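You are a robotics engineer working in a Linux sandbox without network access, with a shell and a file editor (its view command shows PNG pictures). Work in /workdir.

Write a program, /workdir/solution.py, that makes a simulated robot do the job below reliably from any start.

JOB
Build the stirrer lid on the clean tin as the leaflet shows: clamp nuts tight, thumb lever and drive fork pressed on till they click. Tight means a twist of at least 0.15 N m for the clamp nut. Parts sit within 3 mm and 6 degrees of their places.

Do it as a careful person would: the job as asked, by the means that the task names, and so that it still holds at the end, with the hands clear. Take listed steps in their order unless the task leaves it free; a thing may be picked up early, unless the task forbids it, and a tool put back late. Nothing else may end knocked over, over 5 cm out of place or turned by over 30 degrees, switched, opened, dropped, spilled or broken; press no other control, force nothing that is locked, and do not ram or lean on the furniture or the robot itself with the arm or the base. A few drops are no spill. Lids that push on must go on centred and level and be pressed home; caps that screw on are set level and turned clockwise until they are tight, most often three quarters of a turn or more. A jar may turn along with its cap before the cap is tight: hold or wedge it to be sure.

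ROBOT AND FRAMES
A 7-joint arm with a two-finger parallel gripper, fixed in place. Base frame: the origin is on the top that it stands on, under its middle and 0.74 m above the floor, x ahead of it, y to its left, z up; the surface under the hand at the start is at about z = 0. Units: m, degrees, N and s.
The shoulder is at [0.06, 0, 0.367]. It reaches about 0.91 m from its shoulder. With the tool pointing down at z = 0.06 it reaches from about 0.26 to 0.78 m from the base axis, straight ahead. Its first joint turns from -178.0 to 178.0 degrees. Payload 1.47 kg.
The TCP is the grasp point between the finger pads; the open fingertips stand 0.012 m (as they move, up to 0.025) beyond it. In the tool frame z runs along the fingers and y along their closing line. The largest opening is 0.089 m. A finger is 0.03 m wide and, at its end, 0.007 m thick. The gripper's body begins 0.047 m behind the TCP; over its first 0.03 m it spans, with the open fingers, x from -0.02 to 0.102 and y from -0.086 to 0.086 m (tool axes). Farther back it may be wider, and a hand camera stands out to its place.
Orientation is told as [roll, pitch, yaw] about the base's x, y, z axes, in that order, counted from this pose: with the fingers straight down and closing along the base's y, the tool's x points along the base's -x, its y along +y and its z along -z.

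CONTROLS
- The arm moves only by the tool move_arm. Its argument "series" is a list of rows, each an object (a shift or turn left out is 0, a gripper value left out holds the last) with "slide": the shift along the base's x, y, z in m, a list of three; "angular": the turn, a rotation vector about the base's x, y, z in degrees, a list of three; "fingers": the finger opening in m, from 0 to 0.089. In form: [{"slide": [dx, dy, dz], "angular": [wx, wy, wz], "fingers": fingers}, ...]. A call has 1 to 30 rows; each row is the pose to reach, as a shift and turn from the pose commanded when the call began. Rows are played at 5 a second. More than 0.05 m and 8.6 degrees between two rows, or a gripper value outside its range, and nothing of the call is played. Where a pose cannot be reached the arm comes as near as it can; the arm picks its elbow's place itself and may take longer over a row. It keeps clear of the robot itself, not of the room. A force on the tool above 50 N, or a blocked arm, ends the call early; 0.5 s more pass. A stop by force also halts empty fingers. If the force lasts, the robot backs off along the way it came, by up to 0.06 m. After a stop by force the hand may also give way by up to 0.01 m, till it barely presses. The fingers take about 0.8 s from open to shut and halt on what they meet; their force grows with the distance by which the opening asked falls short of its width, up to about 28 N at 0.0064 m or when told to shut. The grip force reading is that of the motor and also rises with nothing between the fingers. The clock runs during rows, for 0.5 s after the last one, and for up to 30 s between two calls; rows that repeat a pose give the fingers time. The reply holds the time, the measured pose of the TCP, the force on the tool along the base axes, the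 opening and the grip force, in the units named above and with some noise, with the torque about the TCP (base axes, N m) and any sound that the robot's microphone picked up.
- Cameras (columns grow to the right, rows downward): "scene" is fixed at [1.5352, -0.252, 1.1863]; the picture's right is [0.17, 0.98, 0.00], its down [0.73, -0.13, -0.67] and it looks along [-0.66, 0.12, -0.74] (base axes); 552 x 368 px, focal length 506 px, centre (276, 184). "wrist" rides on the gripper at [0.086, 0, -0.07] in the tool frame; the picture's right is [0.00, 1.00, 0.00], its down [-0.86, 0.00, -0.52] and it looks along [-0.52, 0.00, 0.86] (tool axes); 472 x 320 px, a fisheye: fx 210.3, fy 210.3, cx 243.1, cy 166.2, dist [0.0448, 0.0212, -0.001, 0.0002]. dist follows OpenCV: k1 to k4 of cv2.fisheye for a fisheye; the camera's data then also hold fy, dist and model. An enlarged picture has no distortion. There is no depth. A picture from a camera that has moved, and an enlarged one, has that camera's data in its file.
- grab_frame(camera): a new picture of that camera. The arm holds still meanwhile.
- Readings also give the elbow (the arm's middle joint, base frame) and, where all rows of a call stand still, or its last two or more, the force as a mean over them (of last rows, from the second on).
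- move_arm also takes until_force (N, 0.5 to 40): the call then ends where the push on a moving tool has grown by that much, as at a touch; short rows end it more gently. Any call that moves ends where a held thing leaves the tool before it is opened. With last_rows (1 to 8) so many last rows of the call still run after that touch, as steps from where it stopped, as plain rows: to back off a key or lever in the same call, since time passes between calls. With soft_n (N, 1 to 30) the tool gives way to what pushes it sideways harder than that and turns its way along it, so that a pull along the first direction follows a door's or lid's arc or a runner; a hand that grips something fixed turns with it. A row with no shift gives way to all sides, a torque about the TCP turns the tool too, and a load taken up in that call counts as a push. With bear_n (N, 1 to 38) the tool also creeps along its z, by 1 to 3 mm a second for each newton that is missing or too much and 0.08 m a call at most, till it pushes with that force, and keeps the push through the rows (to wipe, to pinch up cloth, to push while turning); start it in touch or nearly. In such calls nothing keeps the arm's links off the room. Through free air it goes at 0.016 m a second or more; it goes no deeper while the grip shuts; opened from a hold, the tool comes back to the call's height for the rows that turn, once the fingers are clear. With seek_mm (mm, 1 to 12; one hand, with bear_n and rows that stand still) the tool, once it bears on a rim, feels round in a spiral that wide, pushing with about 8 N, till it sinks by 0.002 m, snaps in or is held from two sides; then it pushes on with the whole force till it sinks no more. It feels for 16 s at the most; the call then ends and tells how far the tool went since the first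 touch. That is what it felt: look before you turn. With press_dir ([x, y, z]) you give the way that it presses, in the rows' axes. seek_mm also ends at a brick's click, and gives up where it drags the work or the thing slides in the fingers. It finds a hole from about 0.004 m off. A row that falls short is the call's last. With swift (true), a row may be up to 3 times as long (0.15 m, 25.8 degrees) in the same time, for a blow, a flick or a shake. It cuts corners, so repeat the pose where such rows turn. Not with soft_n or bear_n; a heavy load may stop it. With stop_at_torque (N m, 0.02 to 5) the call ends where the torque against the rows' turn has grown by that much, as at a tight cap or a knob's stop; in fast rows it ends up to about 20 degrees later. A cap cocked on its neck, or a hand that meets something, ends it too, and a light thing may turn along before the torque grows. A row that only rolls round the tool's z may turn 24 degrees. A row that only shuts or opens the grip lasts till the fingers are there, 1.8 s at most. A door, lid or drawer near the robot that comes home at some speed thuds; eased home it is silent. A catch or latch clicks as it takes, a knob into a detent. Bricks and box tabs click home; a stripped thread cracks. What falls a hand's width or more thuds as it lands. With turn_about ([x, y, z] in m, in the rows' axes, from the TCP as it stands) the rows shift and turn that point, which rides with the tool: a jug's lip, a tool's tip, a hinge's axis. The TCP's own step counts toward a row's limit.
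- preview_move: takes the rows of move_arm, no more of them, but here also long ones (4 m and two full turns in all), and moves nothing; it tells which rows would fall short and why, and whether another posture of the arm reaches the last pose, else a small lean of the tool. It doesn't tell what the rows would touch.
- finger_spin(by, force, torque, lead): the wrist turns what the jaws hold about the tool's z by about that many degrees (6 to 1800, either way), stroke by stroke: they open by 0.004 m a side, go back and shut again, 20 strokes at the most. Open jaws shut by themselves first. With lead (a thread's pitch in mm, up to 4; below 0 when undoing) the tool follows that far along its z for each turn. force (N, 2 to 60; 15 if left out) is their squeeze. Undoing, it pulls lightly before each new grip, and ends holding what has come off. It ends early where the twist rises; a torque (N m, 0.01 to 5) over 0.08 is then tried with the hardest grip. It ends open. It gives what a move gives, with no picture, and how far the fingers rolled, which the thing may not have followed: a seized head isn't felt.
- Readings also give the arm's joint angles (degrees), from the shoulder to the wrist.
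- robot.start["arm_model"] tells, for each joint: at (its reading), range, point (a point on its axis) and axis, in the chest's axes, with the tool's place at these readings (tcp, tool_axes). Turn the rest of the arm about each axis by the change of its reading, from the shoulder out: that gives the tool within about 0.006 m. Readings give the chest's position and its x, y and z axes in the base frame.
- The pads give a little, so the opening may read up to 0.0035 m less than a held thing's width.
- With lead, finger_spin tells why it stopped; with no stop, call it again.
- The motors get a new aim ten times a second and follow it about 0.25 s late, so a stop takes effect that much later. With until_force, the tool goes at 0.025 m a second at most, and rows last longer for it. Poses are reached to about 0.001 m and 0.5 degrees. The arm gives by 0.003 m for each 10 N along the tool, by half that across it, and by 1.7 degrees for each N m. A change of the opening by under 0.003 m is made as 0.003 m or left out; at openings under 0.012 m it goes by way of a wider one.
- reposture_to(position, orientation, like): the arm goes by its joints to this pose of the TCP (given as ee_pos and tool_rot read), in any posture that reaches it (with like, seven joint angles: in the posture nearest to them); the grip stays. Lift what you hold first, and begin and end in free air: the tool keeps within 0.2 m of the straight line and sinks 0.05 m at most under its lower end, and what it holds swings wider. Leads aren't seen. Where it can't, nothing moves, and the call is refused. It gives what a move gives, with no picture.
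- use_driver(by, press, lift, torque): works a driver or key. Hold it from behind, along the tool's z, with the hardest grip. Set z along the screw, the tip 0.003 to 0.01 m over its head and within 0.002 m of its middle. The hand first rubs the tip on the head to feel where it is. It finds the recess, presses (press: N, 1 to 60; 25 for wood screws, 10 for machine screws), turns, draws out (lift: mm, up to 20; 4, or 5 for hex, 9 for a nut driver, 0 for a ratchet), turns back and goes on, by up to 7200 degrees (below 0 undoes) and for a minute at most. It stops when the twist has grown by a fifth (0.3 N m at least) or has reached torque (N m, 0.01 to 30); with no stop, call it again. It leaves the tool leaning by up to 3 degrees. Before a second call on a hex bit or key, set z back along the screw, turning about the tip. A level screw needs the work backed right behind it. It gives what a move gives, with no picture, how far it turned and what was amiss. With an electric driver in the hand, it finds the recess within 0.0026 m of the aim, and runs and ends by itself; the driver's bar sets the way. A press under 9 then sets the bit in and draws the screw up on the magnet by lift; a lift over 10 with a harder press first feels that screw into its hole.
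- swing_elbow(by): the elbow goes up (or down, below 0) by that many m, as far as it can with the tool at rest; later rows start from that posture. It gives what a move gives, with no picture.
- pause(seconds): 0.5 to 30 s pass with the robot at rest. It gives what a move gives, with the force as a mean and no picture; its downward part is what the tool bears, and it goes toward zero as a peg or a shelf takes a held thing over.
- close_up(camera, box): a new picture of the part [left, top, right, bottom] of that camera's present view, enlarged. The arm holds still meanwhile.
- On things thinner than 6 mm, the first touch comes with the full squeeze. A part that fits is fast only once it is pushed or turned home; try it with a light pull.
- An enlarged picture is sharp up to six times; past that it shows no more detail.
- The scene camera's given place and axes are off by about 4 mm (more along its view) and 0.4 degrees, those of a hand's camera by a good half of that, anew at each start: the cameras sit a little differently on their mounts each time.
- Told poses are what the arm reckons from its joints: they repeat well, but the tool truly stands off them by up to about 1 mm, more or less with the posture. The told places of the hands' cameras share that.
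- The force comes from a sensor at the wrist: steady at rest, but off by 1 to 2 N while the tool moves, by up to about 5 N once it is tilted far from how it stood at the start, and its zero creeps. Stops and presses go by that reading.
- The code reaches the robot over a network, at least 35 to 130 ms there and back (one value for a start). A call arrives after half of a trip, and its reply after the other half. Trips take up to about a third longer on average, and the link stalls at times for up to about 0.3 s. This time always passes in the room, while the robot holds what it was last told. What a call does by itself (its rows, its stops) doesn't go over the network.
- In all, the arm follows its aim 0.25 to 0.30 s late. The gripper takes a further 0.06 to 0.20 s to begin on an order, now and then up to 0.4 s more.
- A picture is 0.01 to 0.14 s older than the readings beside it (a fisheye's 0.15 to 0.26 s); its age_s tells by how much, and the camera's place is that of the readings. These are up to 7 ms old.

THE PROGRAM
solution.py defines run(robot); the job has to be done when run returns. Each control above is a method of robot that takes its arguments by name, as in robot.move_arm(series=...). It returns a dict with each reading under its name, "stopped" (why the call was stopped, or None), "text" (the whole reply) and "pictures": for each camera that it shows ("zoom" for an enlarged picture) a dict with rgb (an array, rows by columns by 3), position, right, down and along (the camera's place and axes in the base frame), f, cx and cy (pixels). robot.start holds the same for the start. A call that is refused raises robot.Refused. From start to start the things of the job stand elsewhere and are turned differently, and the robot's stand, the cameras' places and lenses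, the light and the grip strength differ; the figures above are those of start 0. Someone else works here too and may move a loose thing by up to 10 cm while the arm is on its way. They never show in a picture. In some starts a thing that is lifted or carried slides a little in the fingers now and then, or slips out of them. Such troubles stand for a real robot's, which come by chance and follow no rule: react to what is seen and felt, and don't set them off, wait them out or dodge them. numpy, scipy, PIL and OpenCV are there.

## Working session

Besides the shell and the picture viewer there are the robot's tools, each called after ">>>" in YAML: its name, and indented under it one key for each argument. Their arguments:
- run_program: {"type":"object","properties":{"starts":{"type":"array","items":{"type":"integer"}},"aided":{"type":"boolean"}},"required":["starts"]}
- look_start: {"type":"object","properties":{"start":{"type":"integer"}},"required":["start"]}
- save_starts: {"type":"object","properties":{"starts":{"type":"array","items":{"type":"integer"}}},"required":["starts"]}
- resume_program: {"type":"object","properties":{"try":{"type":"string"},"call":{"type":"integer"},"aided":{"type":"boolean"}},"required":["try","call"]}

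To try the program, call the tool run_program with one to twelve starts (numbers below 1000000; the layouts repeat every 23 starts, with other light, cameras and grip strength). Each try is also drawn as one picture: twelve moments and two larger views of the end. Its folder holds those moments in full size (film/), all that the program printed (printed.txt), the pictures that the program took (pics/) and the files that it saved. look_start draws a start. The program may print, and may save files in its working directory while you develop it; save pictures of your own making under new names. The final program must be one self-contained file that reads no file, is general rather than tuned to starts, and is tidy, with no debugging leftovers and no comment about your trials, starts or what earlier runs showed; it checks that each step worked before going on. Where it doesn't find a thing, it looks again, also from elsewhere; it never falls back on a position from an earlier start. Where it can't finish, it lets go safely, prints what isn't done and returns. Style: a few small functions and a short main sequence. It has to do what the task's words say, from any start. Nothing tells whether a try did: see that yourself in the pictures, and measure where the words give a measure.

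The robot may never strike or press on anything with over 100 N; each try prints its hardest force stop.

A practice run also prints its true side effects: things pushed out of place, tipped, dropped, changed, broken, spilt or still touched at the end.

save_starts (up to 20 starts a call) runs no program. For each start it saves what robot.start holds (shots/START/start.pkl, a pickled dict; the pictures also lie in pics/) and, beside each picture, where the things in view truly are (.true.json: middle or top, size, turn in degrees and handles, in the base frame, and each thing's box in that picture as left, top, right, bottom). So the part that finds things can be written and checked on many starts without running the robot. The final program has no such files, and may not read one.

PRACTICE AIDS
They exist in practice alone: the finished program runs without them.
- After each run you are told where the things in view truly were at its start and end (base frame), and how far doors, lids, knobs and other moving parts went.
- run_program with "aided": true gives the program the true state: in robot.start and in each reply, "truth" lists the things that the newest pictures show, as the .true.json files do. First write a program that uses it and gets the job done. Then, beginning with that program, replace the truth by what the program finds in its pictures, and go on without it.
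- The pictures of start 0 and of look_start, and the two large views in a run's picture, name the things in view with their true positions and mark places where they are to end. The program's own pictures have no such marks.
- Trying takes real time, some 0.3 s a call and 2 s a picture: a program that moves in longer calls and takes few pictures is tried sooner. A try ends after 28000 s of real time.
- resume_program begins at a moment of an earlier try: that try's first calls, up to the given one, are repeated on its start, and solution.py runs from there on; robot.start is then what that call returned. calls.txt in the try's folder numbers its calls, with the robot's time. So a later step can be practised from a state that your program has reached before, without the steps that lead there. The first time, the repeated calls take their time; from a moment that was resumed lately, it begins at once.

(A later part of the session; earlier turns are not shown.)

```bash
cd /workdir; cat src/f_bench.py
```

```text
# ---------------------------------------------------------------- moving and looking

class Setback(Exception):
    """Something did not go as it should."""


SURE = 0.3  # the least score of a thing that is seen close by


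class Bench:
    """The things as last seen, and the ways to move and look among them."""

    def __init__(self, robot):
        self.arm = Arm(robot)
        self.model = self.arm.model
        self.things = [Thing(Kind("stand", STAND), pose(), loose=False)]
        self.table = None  # an outline that surely lies on the table
        self.held, self.hold, self.width = None, None, 0  # what is in the hand, its pose there, and its width
        self.grasp, self.shunned = pose(), []  # the last grasp, and those that came before a setback
        self.last_seen = {}  # for each kind, where one went missing

    def all(self, name):
        return [thing for thing in self.things if thing.kind.name == name]

    def without(self, thing):
        return [other for other in self.things if other is not thing]

    def forget(self, thing):
        """Takes the thing off the list, so that it will be looked for."""
        self.things, self.held = self.without(thing), None
        self.last_seen[thing.kind] = thing.middle

    def lose(self, thing, why):
        self.forget(thing)
        raise Setback(f"the {thing.kind.name} {why}")

    def check(self, stopped=None):
        """Keeps track of the held thing, and raises a setback if it is gone or the arm was stopped."""
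        if self.held:
            if stopped:
                self.arm.wait(1)
            self.held.pose = self.arm.pose @ self.hold
            if self.arm.opening < self.width - 5:
                self.lose(self.held, "slipped out of the hand")
        if stopped:
            raise Setback(f"the arm stopped: {stopped}")

    def move(self, goal, step=30.0, touch=None):
        """A straight move; with a touch in newtons, it tells whether that ended it."""
        stopped = self.arm.line(goal, step, **({"until_force": touch} if touch else {}))
        touched = bool(stopped) and "as much as was asked" in stopped
        self.check(None if touched else stopped)
        return touched

    def room(self, relief, tools):
        """How far the hand and its load stay over all that is near them."""
        room = hand_room(relief, tools, np.full(len(tools), max(self.arm.opening - 2 * GAP, 0)))
        if self.held:
            room = np.minimum(room, relief.room(carry(tools @ self.hold, self.held.kind.shape.points), 14))
        return room

    def ways(self, relief, end):
        """Lists of postures that lead over all things to the end posture, the shortest first."""
        ups, downs = ([tuple(q) for q in (joints, *self.model.postures_over(joints))] for joints in (self.arm.joints, end))

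        @lru_cache(None)
        def clear(a, b):
            passed = np.linspace(a, b, 2 + int(span(a, b) / 0.07))[1:]
            return self.room(relief, self.model.forward(passed)[0]).min() > 18 and arm_room(self.model, relief, passed, 45).min() > 0

        routes = [list(itertools.pairwise(dict.fromkeys([ups[0], up, down, downs[0]]))) for up in ups for down in downs]
        for legs in sorted(routes, key=lambda legs: sum(0.3 + span(a, b) for a, b in legs)):
            if all(clear(a, b) for a, b in legs[::2] + legs[1::2]):
                yield [q for a, b in legs for q in np.linspace(a, b, 2 + int(span(a, b) / 2))[1:]]

    def swing(self, joints):
        """A move by the joints; tells whether the arm took up that posture."""
        self.check(self.arm.swing(joints))
        return np.abs(self.arm.joints - joints).max() < 0.15

    def travel(self, goal, opening=None):
        """Goes straight up, across by the joints and straight down to the goal."""
        relief = Relief(self.without(self.held))
        if (lift := 30 - self.room(relief, self.arm.pose[None])[0]) > 2:
            self.move(raised(self.arm.aim, lift))
        if opening is not None and abs(opening - self.arm.opening) > 1:
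            self.arm.grip(opening)
        over = raised(goal, max(30 - self.room(relief, goal[None])[0], 0))
        for skipped in range(6):
            ends, reached = self.model.postures(over)
            way = next(itertools.islice(self.ways(relief, ends[0]), skipped, None), None) if reached[0] else None
            if way:
                all(map(self.swing, way))
            if norm((self.arm.pose - over)[:3] * (300, 300, 300, 1)) < 20:
                return self.move(goal)
            if not way and skipped < 3:
                self.move(raised(self.arm.aim, 25))
                over = raised(over, 25)
        raise Setback("the arm finds no way")

    def picture(self, points, margin, pixels=1030):
        """A picture from where the hand is of these points and so many mm round them."""
        seen = carry(inv(self.arm.pose @ CAMERA), points)
        rays, pad = seen[:, :2] / np.maximum(seen[:, 2:], 20), margin / max(seen[:, 2].min(), 60)
        low, high = np.clip(rays.min(0) - pad, -0.9, 0.7), np.clip(rays.max(0) + pad, -0.7, 0.85)
        return self.arm.photo(low, high, min(1250, pixels / (high - low).max()))

    def viewpoints(self, target, distance):
        """Tool poses from which the camera has a free view of the target, the nearest first."""
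        relief = Relief(self.without(self.held))
        tools = np.array([pose(target, Z * yaw) @ turned(Y, tilt) @ DOWN @ pose(-carry(CAMERA, distance * np.array([0, -0.1, 1])))
                          for yaw in range(0, 360, 20) for tilt in (-15, 0, 20, 45)])
        joints, good = self.model.postures(tools)
        good &= (self.room(relief, tools) > 25) & (arm_room(self.model, relief, joints) > 0)
        good &= (np.abs(joints[:, 5]) > STRAIGHT) & (np.abs(joints[:, 6]) < 2.7)
        sights = np.stack([target + share * ((tools @ CAMERA)[:, :3, 3] - target) for share in np.linspace(0.25, 1, 30)], 1)
        costs = norm(joints - self.arm.joints, axis=1) + 5 * (relief.room(sights, 7) < 0) + 3 * (1 + tools[:, 2, 2])
        return tools[good][np.argsort(costs[good])]

    def two_pictures(self, points, target, distance, pixels=1030):
        """Pictures of the points from two sides."""
        views, pictures = self.viewpoints(target, distance), []
        while len(views) and len(pictures) < 2:
            self.travel(views[0])
            pictures.append(self.picture(points, 5, pixels))
            views = views[norm((views @ CAMERA)[:, :3, 3] - pictures[-1].eye, axis=1) > 0.7 * distance]
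        if not pictures:
            raise Setback("the hand cannot get a view")
        return pictures

    def lookout(self, reach, height, azimuth):
        return pose(self.model.shoulder * X, Z * azimuth) @ pose((reach, 0, height), Y * -18) @ turned(Z, 180) @ DOWN

    def overview(self, reach, height, azimuths):
        """Pictures of the whole table, from those of the lookouts to which the arm finds a way."""
        pictures = []
        for azimuth in azimuths if self.arm.pose[1, 3] > 0 else azimuths[::-1]:
            with suppress(Setback):
                self.travel(self.lookout(reach, height, azimuth))
                pictures.append(self.arm.photo((-0.62, -0.92), (0.62, 0.42), 770))
        return pictures

    def find_jig(self):
        """Looks for the jig from one row of lookouts after another; tells it and the pictures that show it."""
        camera = self.arm.camera
        for pictures in filter(None, itertools.starmap(self.overview, LOOKOUTS)):
            camera.white = np.nanmedian(pictures[len(pictures) // 2].image[300:, :, 1:], (0, 1))
            for jig in search(KINDS["jig"], pictures, self.things, TABLE_AREA, 1):
                camera.white += np.nanmedian(surroundings(jig, 25, pictures, self.things)[:, 1:], 0)
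                if fit(jig, pictures, [], 4, mount_spread=MOUNT_SPREAD) > 0.2:
                    return jig, pictures
        raise Setback("the tin is nowhere to be seen")

    def survey(self):
        """Finds all things, and how the camera sits on the hand."""
        self.move(raised(self.arm.pose, max(450 - self.arm.pose[2, 3], 0)))
        x, y, _ = self.arm.pose[:3, 3] - self.model.shoulder
        self.arm.swing(self.model.postures(self.lookout(460, 530, np.degrees(np.arctan2(y, x))))[0][0])
        jig, pictures = self.find_jig()
        self.things.append(jig)
        for kind in list(KINDS.values())[1:]:
            self.things += search(kind, pictures, self.things, TABLE_AREA, kind.count)
        self.calibrate(jig, pictures)
        for thing in self.things[2:]:
            fit(thing, pictures, self.things, 3)
        self.table = cv2.convexHull(np.float32([thing.middle[:2] for thing in self.things[1:]]))

    def calibrate(self, jig, pictures):
        """Looks at the jig from all round, which tells both its place and the camera's."""
        views, pictures = self.viewpoints(carry(jig.pose, np.array([15, 0, 110])), 230), list(pictures)
        joints, camera, first = self.model.postures(views)[0], self.arm.camera, jig.pose
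        for twist, lean in zip(np.linspace(-2.6, 2.6, 6), itertools.cycle((-0.2, 0.3))):
            self.travel(views[np.argmin(np.abs(joints[:, 6] - twist) + np.abs(views[:, 2, 0] - lean))])
            pictures.append(self.picture(jig.points, 6))

        def trial(shift):
            camera.mount, jig.pose = pose(shift), first
            for reach in (6, 3, 1.5):
                fit(jig, pictures, self.things, reach, (20, 20, 1, 0.2, 0.2, 20), mount_spread=MOUNT_SPREAD)
            return jig.score, camera.mount, jig.pose

        camera.mount = pose()
        for size in (4, 2):
            shifts = camera.mount[:3, 3] + size * np.array(list(itertools.product((-1, 0, 1), (-1, 0, 1), [0])))
            _, camera.mount, jig.pose = max(map(trial, shifts), key=lambda result: result[0])

    def look_round(self, kind, spot, reach):
        """Looks from two sides for a thing of this kind within reach of a spot, and adds it if it is there."""
        corners = spot + (reach + kind.shape.radius) * np.array([X + Y, X - Y, Y - X, -X - Y])
        pictures = self.two_pictures(np.vstack([corners, spot + Z * kind.shape.radius]), spot, 150 + 1.1 * (reach + kind.shape.radius))
        found = search(kind, pictures, self.things, (spot - reach * (X + Y), spot + reach * (X + Y)), 1, fallen=True)
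        self.things += [thing for thing in found if thing.score > SURE]
        return any(thing.score > SURE for thing in found)

    def find(self, kind):
        """Finds a thing that is missing: near its last place, or else anywhere on the table."""
        with suppress(Setback):
            if kind in self.last_seen and self.look_round(kind, self.last_seen[kind] * (1, 1, 0), 115):
                return
        for pictures in filter(None, itertools.starmap(self.overview, LOOKOUTS)):
            for guess in search(kind, pictures, self.things, TABLE_AREA, 3, fallen=True):
                with suppress(Setback):
                    if self.look_round(kind, np.r_[guess.middle[:2], guess.points[:, 2].min()], 25):
                        return
        raise Setback(f"a {kind.name} is nowhere to be seen")


LOOKOUTS = [(460, 530, (56, 28, 0, -28, -56)), (600, 450, (45, 22, 0, -22, -45)), (330, 450, (70, 35, 0, -35, -70))]
TABLE_AREA = (100, -750, 0), (980, 650, 0)
MOUNT_SPREAD = 2.5, 2.5, 2.5, 0.3, 0.3, 0.3
```

```bash
cd /workdir; cat src/g_job.py
```

```text
# ---------------------------------------------------------------- handling

FIRM = 1.5, 1, 0.1, 0.5, 1, 0.7  # how far off a thing may sit in the hand: level along the pads, across them, and upward
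SLID = 0.15, 1, 5, 0.5, 5, 0.7
ON_TIN = 1, 1, 0.3, 0.1, 0.1, 0.7


def take(bench, thing, move):
    """Looks at the thing from close by, grips it and lifts it a little."""
    arm, planned, pictures, bench.grasp = bench.arm, thing.middle, [], move.grasp
    bench.travel(raised(thing.pose @ move.grasp, 45), move.width + 2 * GAP)
    for height, reach in [(26, 5), (8, 2)]:
        pictures.append(bench.picture(thing.points, 10))
        if fit(thing, pictures, bench.things, reach, (20, 20, 0.5, 0.2, 0.2, 20)) < SURE:
            bench.lose(thing, "is not where it was")
        if norm(thing.middle - planned) > 4:
            raise Setback(f"the {thing.kind.name} has shifted")
        bench.move(raised(thing.pose @ move.grasp, height), 10)
    if bench.move(thing.pose @ move.grasp, 2, touch=5):
        bench.lose(thing, "cannot be reached as it seemed")
    arm.grip(0)
    if abs(arm.opening + 1 - move.width) > 3:
        arm.grip(move.width + 2 * GAP)
        bench.lose(thing, "was missed by the grip")
    bench.held, bench.hold, bench.width = thing, inv(move.grasp), move.width
    bench.check()
    see_hold(bench, bench.picture(thing.points, 10), carried=False)
    bench.move(raised(arm.aim, 25), 6)


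def see_hold(bench, picture, carried=True):
    """Measures how the thing sits in the hand. A carried one may have slid down or swung."""
    thing, tool = bench.held, bench.arm.pose
    pinch = pose(carry(tool, Z * 18), Z * np.degrees(np.arctan2(-tool[0, 1], tool[1, 1])))
    if carried:
        slips = [pinch @ pose(-drop * Z, swing * Y) @ inv(pinch) @ thing.pose for drop in (0, -4, 4, 8, 13) for swing in (0, -8, 8)]
        slid = best_fit(thing, slips, [picture], bench.things, SLID, pinch)
        change = inv(pinch) @ slid.pose @ inv(thing.pose) @ pinch
        say("   slid", p6(change), round(slid.score, 2))
        if slid.score > SURE and (abs(change[2, 3]) > 1.8 or abs(turn_of(change)[1]) * thing.kind.shape.radius > 80):
            say("SLID", p6(change), round(slid.score, 2))
            thing.pose = slid.pose
    fit(thing, [picture], bench.things, 3, FIRM, pinch)
    bench.hold = inv(tool) @ thing.pose


def release(bench):
    bench.held = None
    bench.arm.grip(bench.width + 2 * GAP - 1)
    bench.move(raised(bench.arm.aim, 30), 8)


def set_down(bench, end):
    """Leaves the held thing on the table, or lets it go over it."""
    thing = bench.held
    bench.travel(raised(end @ inv(bench.hold), 25))
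    see_hold(bench, bench.picture(thing.points, 10))
    bench.move(raised(end @ inv(bench.hold), 5), 10)
    bench.move(raised(end @ inv(bench.hold), -3), 0.7, touch=3)
    thing.pose = end
    release(bench)
    if thing.points[:, 2].min() > 1:
        bench.forget(thing)


def parking(bench, thing, relief):
    """The poses in which a thing can be left out of the way, and their costs."""
    ends, costs = stations(free_spots(bench.model, bench.table, relief, thing), relief, thing.kind.shape, thing.kind.rests)
    if not len(ends):
        raise Setback(f"there is no room for the {thing.kind.name}")
    return ends, costs


def put_away(bench):
    """Leaves the held thing on any free spot."""
    thing, relief = bench.held, Relief(bench.without(bench.held))
    ends, costs = parking(bench, thing, relief)
    tools, widths = ends @ inv(bench.hold), np.full(len(ends), bench.width)
    costs = costs + rough_cost(bench.model, tools, widths)
    best = np.argsort(costs)[:100]
    costs = costs[best] + close_cost(bench.model, relief, tools[best], widths[best], {})
    set_down(bench, ends[best[costs.argmin()]])


# ---------------------------------------------------------------- the job

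@dataclass
class Step:
    """A part goes to its place on the seat. Entry and stop are the heights over that place at which it begins to engage,
    and down to which it slides under a light push; the finish brings it home from there."""
    part: str
    seat: str
    place: np.ndarray
    entry: float
    stop: float = 0
    finish: object = None
    push: float = 4

    def goals(self, bench):
        """The poses that the part may have in the end."""
        fold = KINDS[self.part].fold
        return np.array([bench.all(self.seat)[0].pose @ self.place @ turned(Z, 360 * k / fold) for k in range(fold)])

    def goal(self, bench, like):
        return min(self.goals(bench), key=lambda T: norm(T[:3, :3] - like[:3, :3]))

    def height(self, bench, thing):
        """How high the thing is over the place."""
        return thing.pose[2, 3] - self.goals(bench)[0, 2, 3]

    def mounted(self, bench):
        """The part that has been put there, if any."""
        place = self.goals(bench)[0, :2, 3]
        return next((thing for thing in bench.all(self.part) if not thing.loose and norm(thing.pose[:2, 3] - place) < 15), None)


def make_room(bench, step):
    """Moves away the loose things that the hand could hardly get at once this part is in its place."""
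    placed = Thing(KINDS[step.part], step.goals(bench)[0])
    for thing in bench.things:
        if thing.loose and thing.kind.pinches and thing.kind is not placed.kind and Relief([placed]).under(thing.points, 68).any():
            later, grasps = Relief([*bench.things, placed]), grasps_of(thing.kind)
            chance = best_move(bench.model, (later, later), grasps, thing.pose, thing.pose[None], [0])
            if not chance or chance.cost > 6:
                if move := best_move(bench.model, (Relief(bench.things), later), grasps, thing.pose, *parking(bench, thing, later)):
                    take(bench, thing, move)
                    set_down(bench, move.end)


def fetch(bench, step):
    """Gets a loose part into the hand so that it can go to its place; tells the pose it is to have there."""
    kind, goals = KINDS[step.part], step.goals(bench)
    poses, widths, costs = grasps_of(kind)
    costs = costs + sum(2.0 * (np.sum(poses[:, :3, :3] * T[:3, :3], (1, 2)) > 2.95) for T in bench.shunned)
    fitting = (poses[:, 2, 2] < -0.999) & (norm(poses[:, :2, 3], axis=1) < 0.5) | (step.finish is not screw)
    for tries in range(9):
        while len(bench.all(step.part)) < kind.count:
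            bench.find(kind)
        plans = [(next_move(bench.model, bench.table, bench.things, thing, goals, (poses, widths, costs), fitting, tries), thing)
                 for thing in bench.all(step.part) if thing.loose]
        move, thing = min((plan for plan in plans if plan[0]), key=lambda plan: plan[0].cost, default=(None, None))
        if not move:
            raise Setback(f"no {step.part} can be gripped")
        take(bench, thing, move)
        if np.abs(goals - move.end).sum((1, 2)).min() == 0:
            return move.end
        set_down(bench, move.end)
    raise Setback(f"the {step.part} does not come upright")


def line_up(bench, step, like):
    """Brings the held part just over its place by sight, with a first look from the side."""
    thing, seat, pictures = bench.held, bench.all(step.seat)[0], []

    def over(height, aside=0):
        return raised(step.goal(bench, like), step.entry + height) @ inv(bench.hold) @ pose(aside * Y)

    lift = 25 + max(8 - bench.room(Relief(bench.without(thing)), np.array([over(25, aside) for aside in (0, 12, 25)])).min(), 0)
    bench.travel(over(lift, 25))
    for height in (lift, 10, 3):
        wanted = carry(step.goal(bench, like), thing.kind.shape.points)
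        around = seat.points[norm(seat.points - wanted.mean(0), axis=1) < 40]
        pictures.append(bench.picture(np.vstack([thing.points, wanted, around]), 8))
        fit(seat, pictures, bench.things, 2, ON_TIN)
        see_hold(bench, pictures[-1])
        bench.move(over(height), 10)


def lower(bench, step):
    """Lowers the held part by feel as far as a light push takes it."""
    arm, free = bench.arm, bench.arm.force[2]

    def way_left():
        return step.height(bench, bench.held) - step.stop

    for _ in range(3):
        bench.move(raised(arm.aim, -way_left() - 4), 1.2, touch=step.push)
        say("height", round(way_left(), 1))
        if (before := way_left()) < 1.2:
            return
        arm.feel()
        bench.check()
        say("felt", round(way_left(), 1), r1((inv(step.goal(bench, bench.held.pose)) @ bench.held.pose)[:2, 3]))
        if way_left() < 2.5:
            return
        if way_left() > before - 1.5:
            break
    bench.move(raised(arm.aim, 2))
    if arm.force[2] > free - 1.2:
        raise Setback(f"the {step.part} does not go in")
    bench.move(raised(arm.aim, -2))  # it pulls at its seat, so it has caught


def see_lid(bench, pictures):
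    """Measures anew where the lid sits in its play on the tin; what is mounted on it has gone along."""
    lid = bench.all("lid")[0]
    seen = best_fit(lid, [pose(1.5 * way) @ lid.pose for way in (0 * X, X, Y, -X, -Y)], pictures, bench.things, ON_TIN)
    say("  lid", p6(inv(lid.pose) @ seen.pose), round(seen.score, 2))
    for thing in filter(None, [step.mounted(bench) for step in STEPS if step.seat == "lid"]):
        thing.pose = seen.pose @ inv(lid.pose) @ thing.pose
    lid.pose = seen.pose


def look_at_build(bench, toward):
    """Pictures of all that is on the tin, from two sides that have a view of a point."""
    top = raised(bench.all("jig")[0].pose, 160)
    points = np.vstack([toward, carry(top, 65 * np.array([X, Y, -X, -Y, Z / 2]) - 20 * Z)])
    return bench.two_pictures(points, (top[:3, 3] + toward[toward[:, 2].argmax()]) / 2, 175, 515)


def inspect(bench, step):
    """Looks at the mounted part, in doubt more than once; tells how high it stands over its place."""
    thing = step.mounted(bench)
    for _ in range(3):
        pictures = look_at_build(bench, thing.points)
        if step.seat == "lid":
            see_lid(bench, pictures)
        goal = step.goal(bench, thing.pose)
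        seen = best_fit(thing, [thing.pose, *(raised(goal, h) for h in {0, 3, step.stop, step.entry})], pictures, bench.things, MOUNTED)
        shift, turn = (inv(goal) @ seen.pose)[:3, 3], turn_of(inv(goal) @ seen.pose) * (1, 1, thing.kind.fold != ROUND)
        say("INSPECT", step.part, r1(shift), r1(turn), round(seen.score, 2))
        if seen.score > SURE and norm(shift[:2]) < 2.7 and norm(turn) < 5.8 and shift[2] < step.stop + 3:
            thing.pose = goal @ pose(shift, turn * Z)
            watch(bench, pictures)
            if step is not SEALING and SEALING.mounted(bench):
                fit(SEALING.mounted(bench), pictures, bench.things, 2, MOUNTED)
            return shift[2]
    if thing.fast:
        return step.height(bench, thing)
    if seen.score <= SURE:
        bench.lose(thing, "is not seen in its place")
    thing.pose, thing.loose = seen.pose, True
    raise Setback(f"the {step.part} does not sit right")


def press(bench, step, top, opening=0, yaw=90, down_to=0):
    """Pushes straight down on the part's top with the fingertips, harder and harder, till it clicks or is that far down."""
    arm, thing, place = bench.arm, step.mounted(bench), step.goals(bench)[0]
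    tools = np.array([place @ pose(Z * (top + fingertip(opening)), Z * angle) @ DOWN for angle in (yaw, yaw + 180)])
    joints, reached = bench.model.postures(tools)
    home = tools[np.argmin(np.abs(joints[:, 6]) + 9 * ~reached)]
    bench.travel(raised(home, step.height(bench, thing) + 22), opening)
    free, clicks = arm.force, arm.clicks
    bench.move(raised(home, down_to - 3), 2, touch=4)
    while arm.clicks == clicks and (push := arm.force - free)[2] < 39:
        before = (arm.pose - home)[:3, 3]
        stopped = arm.line(pose((0.1 * push - 0.25 * before) * (1, 1, 0) - 2 * Z) @ arm.aim, 1)
        height = (arm.pose - home)[2, 3]
        say("push", r1((arm.pose - home)[:3, 3]), r1(arm.force - free))
        if stopped or height < (down_to or -4) or (opening and before[2] - 0.4 < height < 1.2):
            break
    thing.pose = raised(step.goal(bench, thing.pose), max((arm.pose - home)[2, 3], 0))
    arm.line(raised(pose((arm.pose - home)[:3, 3]) @ home, 1), 1.5)
    if opening:
        arm.grip(opening + 6)
    bench.move(raised(arm.aim, 45))


def press_seal(bench, step):
    """Shut fingertips keep the seal level till the shaft is nearly through it; the rest goes astride the shaft."""
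    if step.height(bench, step.mounted(bench)) > 26:
        press(bench, step, 14, down_to=25)
    press(bench, step, 14, opening=12.5, yaw=0)
    step.mounted(bench).fast = True


def click_on(bench, step, top):
    """Presses the part on unless it has clicked already; one that will not click is to be set on afresh."""
    thing = step.mounted(bench)
    for _ in range(2):
        if not bench.arm.clicks:
            press(bench, step, top)
    thing.fast, thing.loose = bench.arm.clicks > 0, bench.arm.clicks == 0
    if thing.loose:
        raise Setback(f"the {step.part} does not click")


def screw(bench, step):
    """Runs the nut down stroke by stroke, and then tightens it in small steps."""
    arm, nut = bench.arm, step.mounted(bench)
    tool = pose(np.r_[step.goals(bench)[0, :2, 3], nut.pose[2, 3] + 18.5 + FINGERTIP]) @ DOWN
    tool = tool @ turned(Z, -150 - np.degrees(bench.model.postures(tool)[0][0, 6]))
    bench.travel(raised(tool, 20), 29)
    if bench.move(tool, 2, touch=5):
        raise Setback("the hand met the nut")
    idle, twists = [], []
    while len(idle) < 13:
        idle.append(arm.reply["ft_torque"][2])
        arm.grip(0)
        if arm.opening < 17:
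            arm.grip(29)
            bench.lose(nut, "is not on its stud")
        if arm.roll(280, 0.8, stop_at_torque=0.1):
            break
        arm.grip(29)
        arm.roll(-280, step=23.5)
    while len(twists) < 9 and np.sum(np.array(twists) > 0.19) < 2:
        arm.roll(4, step=2)
        twists.append(arm.reply["ft_torque"][2] - np.mean(idle))
    say("twists", len(idle), r1(np.array(twists) * 100))
    arm.grip(29)
    bench.move(raised(arm.aim, 30), 8)
    if np.sort(twists)[-2:].mean() < 0.16:
        nut.fast, nut.loose = max(twists) >= 0.07, max(twists) < 0.07
        raise Setback("the nut is not tight")
    nut.pose = step.goal(bench, nut.pose)


MOUNTED = 2, 2, 3, 2, 2, 4
SEALING = Step("seal", "lid", pose(Z * 32.5), 38, 34, press_seal, push=8)
STEPS = [Step("paddle", "jig", pose(Z * 12), 120),
         Step("lid", "jig", pose(Z * 124.5), 70),
         SEALING,
         *[Step("clamp", "lid", T @ pose((44, 0, 14.8)), 22.2) for T in STUDS],
         *[Step("nut", "lid", T @ pose((44, 0, 26.8)), 10.2, 6, screw) for T in STUDS],
         Step("slide", "lid", pose((-45.6, 0, 20)), 4.5),
         Step("spring", "lid", pose((61.9, 0, 25.5)), 10),
         Step("lever", "lid", pose((30, 0, 44)), 9, 1.5, partial(click_on, top=11.5)),
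         Step("fork", "lid", pose(Z * 59.5), 11.5, 1.5, partial(click_on, top=18.9))]


def build(bench, step):
    """Does what is still to do of one step, and checks it."""
    if not step.mounted(bench):
        if step.part == "lid":
            make_room(bench, step)
        line_up(bench, step, fetch(bench, step))
        lower(bench, step)
        bench.held.loose, bench.held.fast = False, step.finish is screw or bench.arm.clicks > 0
        release(bench)
    height, thing = inspect(bench, step), step.mounted(bench)
    if step.finish:
        step.finish(bench, step)
        height = inspect(bench, step)
    if height > 2.3:
        thing.loose = not thing.fast
        raise Setback(f"the {step.part} stands too high")
    if (seal := SEALING.mounted(bench)) and SEALING.height(bench, seal) > 1.3 and step.part != "fork":
        press_seal(bench, SEALING)


def persist(bench, step):
    """Tries a step again after each setback, with another grasp if there is one."""
    bench.shunned, bench.arm.clicks = [], 0
    for _ in range(8):
        try:
            if bench.held:
                put_away(bench)
            return build(bench, step)
        except Setback as setback:
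            print(f"Trying again: {setback}.")
            say("SETBACK", setback)
            bench.shunned.append(bench.grasp)
    raise Setback(f"the {step.part} does not come to its place")


def withdraw(bench):
    """Leaves what the hand may still hold on the table, and takes the hand away."""
    with suppress(Setback):
        if bench.held:
            put_away(bench)
    with suppress(Setback):
        if bench.held:
            bench.move(raised(bench.arm.aim, -bench.held.points[:, 2].min() - 3), 2, touch=3)
            release(bench)
        bench.travel(bench.lookout(*LOOKOUTS[0][:2], 28))


def run(robot):
    bench, left = Bench(robot), list(STEPS)
    try:
        bench.survey()
        while left:
            persist(bench, left[0])
            left.pop(0)
    except (Setback, robot.Refused) as trouble:
        print(f"Giving up: {trouble}. Not done: {', '.join(step.part for step in left)}.")
    withdraw(bench)
```

```bash
cd /workdir; cat dev_runs/h.py devlib.py ev.py lg.py sh.py t_plan.py ed.py py
```

```text
# ---- dev harness
import pickle, time, os, traceback
class Proxy:
    def __init__(s, r, n=0): s.r, s.n, s.start, s.Refused = r, n, r.start, r.Refused
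    def __getattr__(s, k):
        f = getattr(s.r, k)
        def g(**kw):
            s.n += 1
            rep = f(**kw)
            LOG.write(f"{s.n} {k} {({a: b for a, b in kw.items() if a not in ('series', 'like', 'position', 'orientation', 'box')})} rows={len(kw.get('series', []))} "
                      + ' '.join(f"{a}={np.round(np.array(rep[a]) * m, 2).tolist()}" for a, m in [('t', 1), ('ee_pos', 1000), ('tool_rot', 1), ('ft_force', 1), ('mean force', 1), ('ft_torque', 1), ('width', 1000), ('gripper_force', 1)] if a in rep and k != 'close_up')
                      + (f" STOP {rep['stopped']}" if rep.get('stopped') else '') + (' SOUND ' + str(rep['sound']) if rep.get('sound') else '') + '\n'); LOG.flush()
            if k in ('finger_spin',) or 'seek_mm' in kw or (rep.get('stopped') and 'until_force' not in kw): say('STOP', (rep['stopped'] or '')[:110])
            if 'heard' in rep: say('SOUND', {a: rep[a] for a in set(rep) - KEYS if 'joints allow' not in a and 'stopped in' not in a})
            return rep
        return g
KEYS = {'text', 'pictures', 'truth', 'joint angles', 'elbow', 'chest position', 'chest axes', 'stopped', 't', 'ee_pos', 'tool_rot', 'ft_force', 'mean force', 'ft_torque', 'width', 'gripper_force'}
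LOG = open('log.txt', 'w'); DET = open('detail.txt', 'w'); PX = [None]; T0 = time.time()
def say(*a):
    DET.write(f"[{PX[0].n}] " + ' '.join(map(str, a)) + '\n'); DET.flush()
def r1(v): return np.round(np.array(v, float), 1).tolist()
def p6(T): return r1(T[:3, 3]) + r1(turn_of(T))
def dump(b, name):
    pickle.dump(dict(things=[(t.kind.name, t.pose, t.score, t.loose, t.fast) for t in b.things[1:]], table=b.table, mount=b.arm.camera.mount, white=b.arm.camera.white, n=PX[0].n,
                     start={k: v for k, v in b.arm.robot.start.items()}), open(name, 'wb'))
def restore(robot, path):
    d = pickle.load(open(path, 'rb')); now = robot.start
    PX[0] = px = Proxy(robot, d['n']); px.start = d['start']
    b = Bench(px); b.arm.wait(); b.arm.aim = b.arm.pose
    b.things += [Thing(KINDS[n], *a) for n, *a in d['things']]; b.table = d['table']; b.arm.camera.mount, b.arm.camera.white = d['mount'], d['white']
    return b
_fit = fit; QUIET = [0]
def fit(thing, pictures, others, reach, *a, **k):
    T = thing.pose; m = thing.middle; s = _fit(thing, pictures, others, reach, *a, **k)
    if not QUIET[0]:
        ax = a[1][:3, :3] if len(a) > 1 else np.eye(3)
        say(f"  fit {thing.kind.name} n{len(pictures)} s{s:.2f} d{r1((thing.middle - m) @ ax)} r{r1(turn_of(thing.pose @ inv(T)) @ ax)} at{r1(thing.middle)}" + (' hand' if len(a) > 1 else ''))
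        if len(pictures) < 4:
            p = pictures[-1]
            pickle.dump((p.image.astype(np.float16), p.told, p.camera.mount, p.camera.white, p.focal, p.centre, p.tool, p.opening, thing.kind.name, T, thing.pose, [(t.kind.name, t.pose) for t in others[1:] if t is not thing]),
                        open(f'f{PX[0].n:04d}_{thing.kind.name.split()[-1]}.pkl', 'wb'))
    return s
_search = search
def search(*a, **k):
    QUIET[0] += 1; f = _search(*a, **k); QUIET[0] -= 1
    say('  search', a[0].name, [(round(float(t.score), 2), r1(t.middle), r1(t.pose[2, :3])) for t in f])
    if k.get('fallen'): pickle.dump(([(p.image.astype(np.float16), p.told, p.camera.mount, p.camera.white, p.focal, p.centre, p.tool, p.opening) for p in a[1]], a[0].name, [(t.kind.name, t.pose) for t in a[2][1:]], a[3], [t.pose for t in f]), open(f's{PX[0].n:04d}.pkl', 'wb'))
    return f
_best_fit = best_fit
def best_fit(*a, **k):
    QUIET[0] += 1; f = _best_fit(*a, **k); QUIET[0] -= 1
    return f
_next_move = next_move
def next_move(model, table, things, thing, *a, **k):
    m = _next_move(model, table, things, thing, *a, **k); t = lambda T: round(np.degrees(np.arccos(np.clip(-T[2, 2], -1, 1))) * np.sign(T[2, 0] + 1e-9))
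    say('  plan', thing.kind.name, r1(thing.middle), m and f"c{m.cost:.1f} w{m.width:.0f} t{t(thing.pose @ m.grasp)}/{t(m.end @ m.grasp)} to{r1(m.end[:3, 3])} at{r1(carry(inv(m.grasp), thing.kind.shape.middle))}"); return m
_line = Arm.line
def _l(s, goal, step=30., **o):
    r = _line(s, goal, step, **o)
    if o or norm((s.pose - goal)[:3, 3]) > .6: say(f"  line {o.get('until_force', '')} left{r1(s.pose[:3, 3] - goal[:3, 3])} f{r1(s.force)} w{s.opening:.1f} {(r or '')[:30]} {s.reply.get('sound') or ''}")
    return r
Arm.line = _l
_grip = Arm.grip
def _g(s, o):
    _grip(s, o); say(f"  grip {o:.1f} -> {s.opening:.1f} {s.reply['gripper_force']}N f{r1(s.force)}")
Arm.grip = _g
def watch(b, pictures):
    QUIET[0] += 1; out = []
    for s in STEPS[2:]:
        if b.all('lid') and not b.all('lid')[0].loose and (t := s.mounted(b)):
            u = _best_fit(t, [t.pose], pictures, b.things, MOUNTED); o = inv(s.goal(b, u.pose)) @ u.pose
            out.append(f"{s.part[:3]}({norm(o[:2, 3]):.1f} z{o[2, 3]:.1f}" + (f" y{turn_of(o)[2]:.0f}" if t.kind.fold < 9 else '') + f" s{u.score * 10:.0f})")
    QUIET[0] -= 1; say('WATCH', *out)
def begin(robot):
    PX[0] = Proxy(robot); b = Bench(PX[0]); b.survey(); say('mount', p6(b.arm.camera.mount)); dump(b, 'st0.pkl'); print('survey', PX[0].n, round(time.time() - T0)); return b
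def steps(b, first, last, go_on=False):
    for k in range(first, last):
        say('STEP', k, STEPS[k].part)
        try: persist(b, STEPS[k])
        except Exception as e:
            print('step', k, 'failed', repr(e), PX[0].n); say(traceback.format_exc())
            if go_on and k > 1: continue
            return
        dump(b, f'st{k + 1}.pkl'); t = [t for t in b.things if t.kind.name == STEPS[k].part and not t.loose]
        G = b.all(STEPS[k].seat)[0].pose @ STEPS[k].place; t = min(t, key=lambda t: norm(t.pose[:3, 3] - G[:3, 3]))
        say('DONE', k, STEPS[k].part, f'{time.time() - T0:.0f}s', p6(inv(G) @ t.pose))
    withdraw(b); print('done', PX[0].n, round(time.time() - T0))
def with_drops(b, ks):
    """practice only: lets the part fall once in each of these steps"""
    rng = np.random.default_rng(int(1e4 * abs(sum(b.arm.robot.start["pictures"]["scene"]["position"])))); G = globals(); _take = G['take']; _persist = G['persist']; due = [0]
    def take(bench, thing, move):
        _take(bench, thing, move)
        if due[0] and thing.kind.name == due[0]:
            due[0] = 0; a = bench.arm; T = raised(a.aim, rng.uniform(30, 90)); w = rng.uniform(0, 6.28)
            bench.move(T); T = pose(T[:3, 3], rng.uniform(0, 30) * np.array([np.cos(w), np.sin(w), 0])) @ pose(-T[:3, 3]) @ T
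            if thing.kind.shape.radius < 50 and bench.room(Relief(bench.without(thing)), T[None])[0] > 20: bench.move(T)
            say('DROP', thing.kind.name, r1(thing.middle)); a.grip(bench.width + 10); a.grip(0); a.wait(1); bench.check()
    def persist(bench, step):
        due[0] = step.part if [s is step for s in STEPS].index(True) in ks else 0
        _persist(bench, step)
    G['take'], G['persist'] = take, persist
import pickle,json,glob,time,sys
import numpy as np
from mont import mont
def rgb(logim,g=.8): return (255*np.clip((np.exp(np.nan_to_num(logim.astype(np.float32)))-12)/255,0,1)**g).astype(np.uint8)
NAMES={'stirrer paddle':'paddle','stirrer lid':'lid','shaft seal':'seal','rim clamp':'clamp','pouring slide':'slide','lever spring':'spring','clamp nut':'nut','thumb lever':'lever','drive fork':'fork','clamp rest':'rest','leaflet':'leaflet'}
def truth(s):
    L=[]
    for f in sorted(glob.glob(f'/workdir/shots/{s}/pics/*.true.json')):
        for t in json.load(open(f))['things']:
            if not any(t['centre']==u['centre'] for u in L): L.append(t)
    return [(NAMES.get(t['name'],t['name']),np.array(t['centre'])*1000,t['yaw']) for t in L]
import cv2
def load_over(s):
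    import core
    mount=core.Camera()
    return [core.Picture(a[0].astype(np.float32),a[1],mount,*a[3:]) for a in pickle.load(open(f'/workdir/runs/008_start{s}/over.pkl','rb'))]
def draw(p,things,k=1,g=.8,col=(0,255,0)):
    import core
    im=cv2.resize(rgb(logs(p),g),None,fx=k,fy=k,interpolation=cv2.INTER_CUBIC)
    for t in things:
        P,_=core.seen_edges(t,p,things)
        for u in (p.project(core.carry(t.pose,P))+.5)*k-.5: cv2.circle(im,tuple(np.round(u*16).astype(int)),10,col,-1,cv2.LINE_AA,4)
    return im
def yaw(T): return np.degrees(np.arctan2(T[1,0],T[0,0]))

def logs(p):
    m,a,b=np.moveaxis(p.image,-1,0);G=m-(a-b)/3
    return np.dstack([G+a,G,G-b])
def load_fit(path):
    import core
    im,told,mount,white,focal,centre,tool,opening,name,T0,T1,oth=pickle.load(open(path,'rb'))
    p=core.Picture(np.zeros((4,4,3),np.float32),told,core.Camera(mount,white),focal,centre,tool,opening);p.image=im.astype(np.float32)
    return p,core.Thing(core.KINDS[name],T1),T0,[core.Thing(core.KINDS[n],T) for n,T in oth]
def show(paths,out='/workdir/tmp/a.png',size=520,cols=3,edges=True,g=.65):
    import core
    ims=[]
    for f in paths:
        p,t,T0,oth=load_fit(f);k=size/max(p.image.shape[:2])
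        im=cv2.resize(rgb(logs(p),g),None,fx=k,fy=k,interpolation=cv2.INTER_AREA if k<1 else cv2.INTER_CUBIC)
        if edges:
            P,_=core.seen_edges(t,p,oth)
            for u in (p.project(core.carry(t.pose,P))+.5)*k-.5: cv2.circle(im,tuple(np.round(u*16).astype(int)),10,(0,255,0),-1,cv2.LINE_AA,4)
        c=np.zeros((size,size,3),np.uint8);c[:im.shape[0],:im.shape[1]]=im[:size,:size];cv2.putText(c,f.split('/')[-1][:-4],(4,14),0,.5,(255,255,0));ims.append(c)
    while len(ims)%cols:ims.append(ims[0]*0)
    cv2.imwrite(out,np.vstack([np.hstack(ims[i:i+cols]) for i in range(0,len(ims),cols)])[...,::-1])

def offline(path,joints=None):
    import core
    d=pickle.load(open(path,'rb'))
    class R: start=d['start']
    b=core.Bench(R);b.things+=[core.Thing(core.KINDS[n],*a) for n,*a in d['things']];b.table=d['table']
    if joints is not None:
        b.arm.joints=joints;b.arm.pose=b.arm.aim=b.model.forward(joints[None])[0][0]
    return b
def r1(v): return np.round(np.array(v, float), 1).tolist()
import sys,re,glob
d=glob.glob(f'runs/{sys.argv[1]}*')[0];lo,hi=(int(sys.argv[2]),int(sys.argv[3])) if len(sys.argv)>3 else (0,99999)
pat=sys.argv[4] if len(sys.argv)>4 else 'SLID|height|felt|SETBACK|SOUND|STEP|search|twists'
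last=None
for l in open(d+'/detail.txt'):
    m=re.match(r'\[(\d+)\]\s+(.*)',l)
    if m and lo<=int(m[1])<=hi and re.search(pat,m[2]) and m[2]!=last:
        last=m[2];print(m[1],m[2].replace(', ',' ')[:170])
import sys,re,glob
d=glob.glob(f'runs/{sys.argv[1]}*')[0]
for l in open(d+'/log.txt'):
    if int(sys.argv[2])<=int(l.split()[0])<=int(sys.argv[3]) and 'close_up' not in l:
        l=re.sub(r'ft_force=\[[^]]*\] mean force','f',l);l=re.sub(r'ft_torque=\[[^]]*\]|t=[\d.]+ |\{\} |ee_pos=|tool_rot=|gripper_force=|; the commanded.*','',l)
        print(l.strip().replace(', ',' ').replace('move_arm','m').replace('reposture_to','R').replace('width=','w')[:190])
from devlib import *
a=sys.argv[1:];d=glob.glob(f'runs/{a[0]}*')[0];raw='raw' in a;size=([int(x[1:]) for x in a if x[0]=='@'] or [520])[0]
F=[sorted(glob.glob(f'{d}/f{int(x.split(":")[0]):04d}_{(x+":").split(":")[1]}*'))[0] for x in a[1:] if x[0].isdigit()]
show(F,edges=not raw,size=size,cols=min(len(F),1600//size))
"""kinematic dry run of the whole job on stored layouts"""
from devlib import *
import core as C
from core import *
LOGS=[];STAT=dict(swing=0,line=0,replan=0)
C.say=lambda *a:None;C.r1=r1;C.p6=lambda T:0;C.watch=lambda *a:None
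def world(s):
    W=pickle.load(open(f'tmp/w{s}.pkl','rb'))[0]
    class R: start=pickle.load(open(f'shots/{s}/start.pkl','rb'))
    b=Bench(R);b.things+=[Thing(KINDS[n],T) for n,T in W]
    for t in b.things[1:]: t.pose[2,3]-=carry(t.pose,t.kind.shape.points)[:,2].min()
    b.table=cv2.convexHull(np.float32([t.middle[:2] for t in b.things[1:]]))
    setq(b.arm,b.model.postures(b.lookout(460,530,0))[0][0]);return b
def setq(a,q): a.joints=q;a.pose=a.aim=a.model.forward(q[None])[0][0]
def line(a,goal,step=30,**o):
    STAT['line']+=1;q=a.joints[None];T=a.pose;n=1+int(norm((goal-T)[:3,3])/15)
    for k in range(1,n+1): q2,ok=a.model.solve(between(T,goal,k/n)[None],q,6);q2[0,6]+=np.round((q[0,6]-q2[0,6])/6.283)*6.283;q=q2
    e=norm((a.model.forward(q)[0][0]-goal)[:3,3])
    if e>2: LOGS.append(f'line short {e:.0f} at {r1(goal[:3,3])}')
    a.joints=q[0];a.pose=a.aim=goal
def swing(a,q): STAT['swing']+=1;setq(a,q)
def grip(a,o): a.opening=max(o,WID[0]-1) if o==0 and WID[0] else o
WID=[0]
Arm.line,Arm.swing,Arm.grip=line,swing,grip
class Pic:
    def __init__(s,e): s.eye=e
Bench.picture=lambda s,*a,**k:Pic((s.arm.pose@CAMERA)[:3,3])
C.fit=lambda t,*a,**k:1
def bf(t,*a,**k): return Thing(t.kind,t.pose,1)
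C.best_fit=bf;C.see_hold=lambda *a,**k:None
_take=C.take
def take(b,t,m):
    f=lambda T:round(np.degrees(np.arccos(np.clip(-T[2,2],-1,1)))*np.sign(T[2,0]+1e-9))
    OUT.append(f'c{m.cost:.0f}t{f(t.pose@m.grasp)}/{f(m.end@m.grasp)}');WID[0]=m.width;_take(b,t,m);WID[0]=0
C.take=take;OUT=[]
def lower(b,step): b.move(step.goal(b,b.held.pose)@inv(b.hold))
C.lower=lower
def forget(b,t):
    K=t.kind;r=min(K.rests+K.leans,key=lambda r:norm(r[2,:3]-t.pose[2,:3]));T=raised(t.pose,-t.points[:,2].min())
    if any(r is l for l in K.leans): T=T@inv(r)@K.rests[0]
    t.pose=T
Bench.forget=forget
def run(b,tag):
    out=[];T0=time.time();STAT.update(swing=0)
    for st in STEPS:
        OUT.clear();t0=time.time()
        try:
            fin=st.finish
            if st.part=='lid': C.make_room(b,st)
            C.line_up(b,st,C.fetch(b,st));lower(b,st);b.held.loose=False;C.release(b);C.inspect(b,st)
        except Setback as e:
            OUT.append(f'!!{e} at {r1(b.arm.pose[:3,3])} q{np.degrees(b.arm.joints).round().tolist()}');b.held=None
            t=[t for t in b.all(st.part) if t.loose]
            if t and not st.mounted(b): t[0].pose=st.goals(b)[0];t[0].loose=False
            setq(b.arm,b.model.postures(b.lookout(460,530,0))[0][0])
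        OUT.extend(LOGS);LOGS.clear()
        if len(OUT)>1+(st.part in('nut','fork')) or '!!' in OUT[-1] or time.time()-t0>25: out.append(st.part+' '+' '.join(OUT)+f' {time.time()-t0:.0f}s')
    print(tag,f'{time.time()-T0:.0f}s',STAT['swing'],'; '.join(out),flush=True)
if __name__=='__main__':
    for s in map(int,sys.argv[1:]): run(world(s),s)
def sub(f,*pairs):
    p='/workdir/'+f;s=open(p).read()
    for a,b in zip(pairs[::2],pairs[1::2]):
        assert a in s,(f,a)
        s=s.replace(a,b)
    open(p,'w').write(s)
def between(f,a,b,new):
    p='/workdir/'+f;s=open(p).read();i=s.index(a);j=s.index(b,i+1) if b else len(s)
    open(p,'w').write(s[:i]+new+s[j:])
#!/bin/bash
cd /workdir; PYTHONPATH=$PYTHONPATH:/workdir OMP_NUM_THREADS=1 OPENBLAS_NUM_THREADS=1 exec python "$@"
```

```bash
cd /workdir; grep -n "SETBACK\|STOP\|STEP" runs/025_start29/detail.txt | cut -c1-200 | head -70
```

```text
86:[69] STEP 0 paddle
111:[122] STEP 1 lid
141:[174] STEP 2 seal
155:[190] SETBACK the seal slipped out of the hand
242:[290] STEP 3 clamp
257:[309] SETBACK the clamp slipped out of the hand
266:[325] SETBACK the clamp has shifted
300:[365] STEP 4 clamp
318:[383] SETBACK the clamp slipped out of the hand
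342:[428] STOP stopped in row 2: it sank and bears again, or is held from two sides; the commanded pose is now the measured o
353:[437] STEP 5 clamp
366:[455] SETBACK the clamp slipped out of the hand
413:[547] STEP 6 clamp
420:[557] SETBACK the clamp cannot be reached as it seemed
434:[585] SETBACK the clamp slipped out of the hand
482:[703] STOP 
492:[714] STEP 7 nut
507:[732] SETBACK the nut slipped out of the hand
567:[843] STOP stopped in row 12: the torque grew by the amount asked; the commanded pose is now the measured one
576:[855] STEP 8 nut
591:[872] SETBACK the nut slipped out of the hand
613:[949] SETBACK the arm stopped: stopped in row 13: the arm was blocked (forearm on something outside); the commanded pose is now the measured one
618:[956] SETBACK the arm stopped: stopped in row 19: the arm was blocked (forearm on something outside); the commanded pose is now the measured one
624:[963] SETBACK the arm stopped: stopped in row 19: the arm was blocked (forearm on something outside); the commanded pose is now the measured one
630:[970] SETBACK the arm stopped: stopped in row 21: the arm was blocked (forearm on something outside); the commanded pose is now the measured one
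636:[977] SETBACK the arm stopped: stopped in row 18: the arm was blocked (forearm on something outside); the commanded pose is now the measured one
642:[984] SETBACK the arm stopped: stopped in row 22: the arm was blocked (forearm on something outside); the commanded pose is now the measured one
649:[991] SETBACK the arm stopped: stopped in row 23: the arm was blocked (forearm on something outside); the commanded pose is now the measured one
652:    try: persist(b, STEPS[k])
661:[991] STEP 9 nut
667:[998] SETBACK the arm stopped: stopped in row 22: the arm was blocked (forearm on something outside); the commanded pose is now the measured one
673:[1005] SETBACK the arm stopped: stopped in row 22: the arm was blocked (forearm on something outside); the commanded pose is now the measured one
688:[1020] SETBACK the nut is not where it was
704:[1049] SETBACK the nut slipped out of the hand
772:[1160] STOP stopped in row 12: the torque grew by the amount asked; the commanded pose is now the measured one
798:[1190] STEP 10 nut
814:[1209] SETBACK the nut slipped out of the hand
834:[1422] SETBACK a nut is nowhere to be seen
853:[1633] SETBACK a nut is nowhere to be seen
874:[1844] SETBACK a nut is nowhere to be seen
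895:[2059] SETBACK a nut is nowhere to be seen
919:[2274] SETBACK a nut is nowhere to be seen
939:[2489] SETBACK a nut is nowhere to be seen
961:[2704] SETBACK a nut is nowhere to be seen
964:    try: persist(b, STEPS[k])
973:[2704] STEP 11 slide
988:[2724] SETBACK the slide slipped out of the hand
1020:[2778] STEP 12 spring
1033:[2795] SETBACK the spring slipped out of the hand
1072:[2859] STOP 
1082:[2869] STEP 13 lever
1094:[2889] SETBACK the lever slipped out of the hand
1176:[3025] STEP 14 fork
1190:[3047] SETBACK the fork slipped out of the hand
```

```bash
cd /workdir; for s in 1 8 10 11 7; do echo == $s; grep "SETBACK\|STOP" runs/025_start$s/detail.txt | cut -c1-160 | head -20; tail -n 2 runs/025_start$s/detail.txt | cut -c1-200; done; ls runs/025_start1 | grep -v pkl
```

```text
== 1
[324] SETBACK the clamp is not where it was
[525] STOP stopped in row 2: it sank and bears again, or is held from two sides; the commanded pose is now the measured o
[568] STOP stopped in row 11: the torque grew by the amount asked; the commanded pose is now the measured one
[663] STOP 
[706] STOP stopped in row 12: the torque grew by the amount asked; the commanded pose is now the measured one
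[814] STOP stopped in row 2: it sank and bears again, or is held from two sides; the commanded pose is now the measured o
[857] STOP stopped in row 11: the torque grew by the amount asked; the commanded pose is now the measured one
[1010] STOP stopped in row 11: the torque grew by the amount asked; the commanded pose is now the measured one
[1063] STOP 
[1079] SETBACK the spring has shifted
[1112] STOP stopped in row 2: it sank and bears again, or is held from two sides; the commanded pose is now the measured o
[1153] STOP 
[1201] SETBACK the lever does not click
[1213] SETBACK the lever was missed by the grip
[1304] STOP 
[1422]   fit seal n2 s0.72 d[0.1, 0.1, 0.1] r[1.2, 1.5, 0.0] at[495.4, -1.4, 165.8]
[1422] DONE 14 fork 4730s [-0.3, 0.0, -1.3, 0.0, 0.0, -179.8]
== 8
[130] SETBACK the lid is not where it was
[362] STOP stopped in row 2: it sank and bears again, or is held from two sides; the commanded pose is now the measured o
[405] STOP stopped in row 2: it sank and bears again, or is held from two sides; the commanded pose is now the measured o
[518] STOP stopped in row 2: it sank and bears again, or is held from two sides; the commanded pose is now the measured o
[561] STOP stopped in row 11: the torque grew by the amount asked; the commanded pose is now the measured one
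[673] STOP stopped in row 12: the torque grew by the amount asked; the commanded pose is now the measured one
[788] STOP stopped in row 11: the torque grew by the amount asked; the commanded pose is now the measured one
[885] STOP stopped in row 2: it sank and bears again, or is held from two sides; the commanded pose is now the measured o
[927] STOP stopped in row 11: the torque grew by the amount asked; the commanded pose is now the measured one
[977] STOP stopped in row 2: it sank and bears again, or is held from two sides; the commanded pose is now the measured o
[1185]   fit seal n2 s0.72 d[0.4, 0.1, -0.8] r[1.1, 0.4, 0.3] at[531.6, -34.8, 165.6]
[1185] DONE 14 fork 3867s [0.3, -0.1, -1.2, 0.0, 0.0, 0.2]
== 10
[420] STOP 
[529] STOP stopped in row 12: the torque grew by the amount asked; the commanded pose is now the measured one
[552] SETBACK the nut was missed by the grip
[662] STOP stopped in row 11: the torque grew by the amount asked; the commanded pose is now the measured one
[776] STOP stopped in row 11: the torque grew by the amount asked; the commanded pose is now the measured one
[912] STOP stopped in row 11: the torque grew by the amount asked; the commanded pose is now the measured one
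[961] STOP stopped in row 2: it sank and bears again, or is held from two sides; the commanded pose is now the measured o
[1003] STOP 
[1049] STOP stopped in row 2: it sank and bears again, or is held from two sides; the commanded pose is now the measured o
[1142]   fit seal n2 s0.82 d[0.1, 0.0, 0.5] r[-0.8, -0.3, -0.0] at[424.5, -212.1, 166.2]
[1142] DONE 14 fork 3916s [0.4, -0.4, -0.6, 0.0, 0.0, -0.4]
== 11
[374] STOP stopped in row 2: it sank and bears again, or is held from two sides; the commanded pose is now the measured o
[530] STOP stopped in row 11: the torque grew by the amount asked; the commanded pose is now the measured one
[646] STOP stopped in row 11: the torque grew by the amount asked; the commanded pose is now the measured one
[782] STOP stopped in row 11: the torque grew by the amount asked; the commanded pose is now the measured one
[876] STOP stopped in row 2: it sank and bears again, or is held from two sides; the commanded pose is now the measured o
[918] STOP stopped in row 11: the torque grew by the amount asked; the commanded pose is now the measured one
[937] SETBACK the slide is not where it was
[982] STOP 
[1071] STOP stopped in row 2: it sank and bears again, or is held from two sides; the commanded pose is now the measured o
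[1192] DONE 14 fork 3965s [-0.1, -0.4, -0.9, -0.0, -0.0, 0.1]
[1194]   line  left[-0.7, 0.1, -0.1] f[0.3, -1.0, 0.4] w0.0  
== 7
[315] STOP stopped in row 2: it sank and bears again, or is held from two sides; the commanded pose is now the measured o
[359] STOP stopped in row 2: it sank and bears again, or is held from two sides; the commanded pose is now the measured o
[404] STOP stopped in row 2: it sank and bears again, or is held from two sides; the commanded pose is now the measured o
[552] STOP stopped in row 11: the torque grew by the amount asked; the commanded pose is now the measured one
[622] STOP stopped in row 2: it sank and bears again, or is held from two sides; the commanded pose is now the measured o
[665] STOP stopped in row 11: the torque grew by the amount asked; the commanded pose is now the measured one
[764] STOP stopped in row 2: it sank and bears again, or is held from two sides; the commanded pose is now the measured o
[807] STOP stopped in row 11: the torque grew by the amount asked; the commanded pose is now the measured one
[902] STOP stopped in row 2: it sank and bears again, or is held from two sides; the commanded pose is now the measured o
[944] STOP stopped in row 11: the torque grew by the amount asked; the commanded pose is now the measured one
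[996] STOP stopped in row 2: it sank and bears again, or is held from two sides; the commanded pose is now the measured o
[1039] STOP stopped in row 2: it sank and bears again, or is held from two sides; the commanded pose is now the measured o
[1106] SETBACK no fork can be gripped
[1106] SETBACK no fork can be gripped
[1106] SETBACK no fork can be gripped
[1106] SETBACK no fork can be gripped
[1106] SETBACK no fork can be gripped
[1106] SETBACK no fork can be gripped
[1106] SETBACK no fork can be gripped
[1106] SETBACK no fork can be gripped
<run_path>.Setback: the fork does not come to its place

calls.txt
detail.txt
log.txt
printed.txt
solution.py
```

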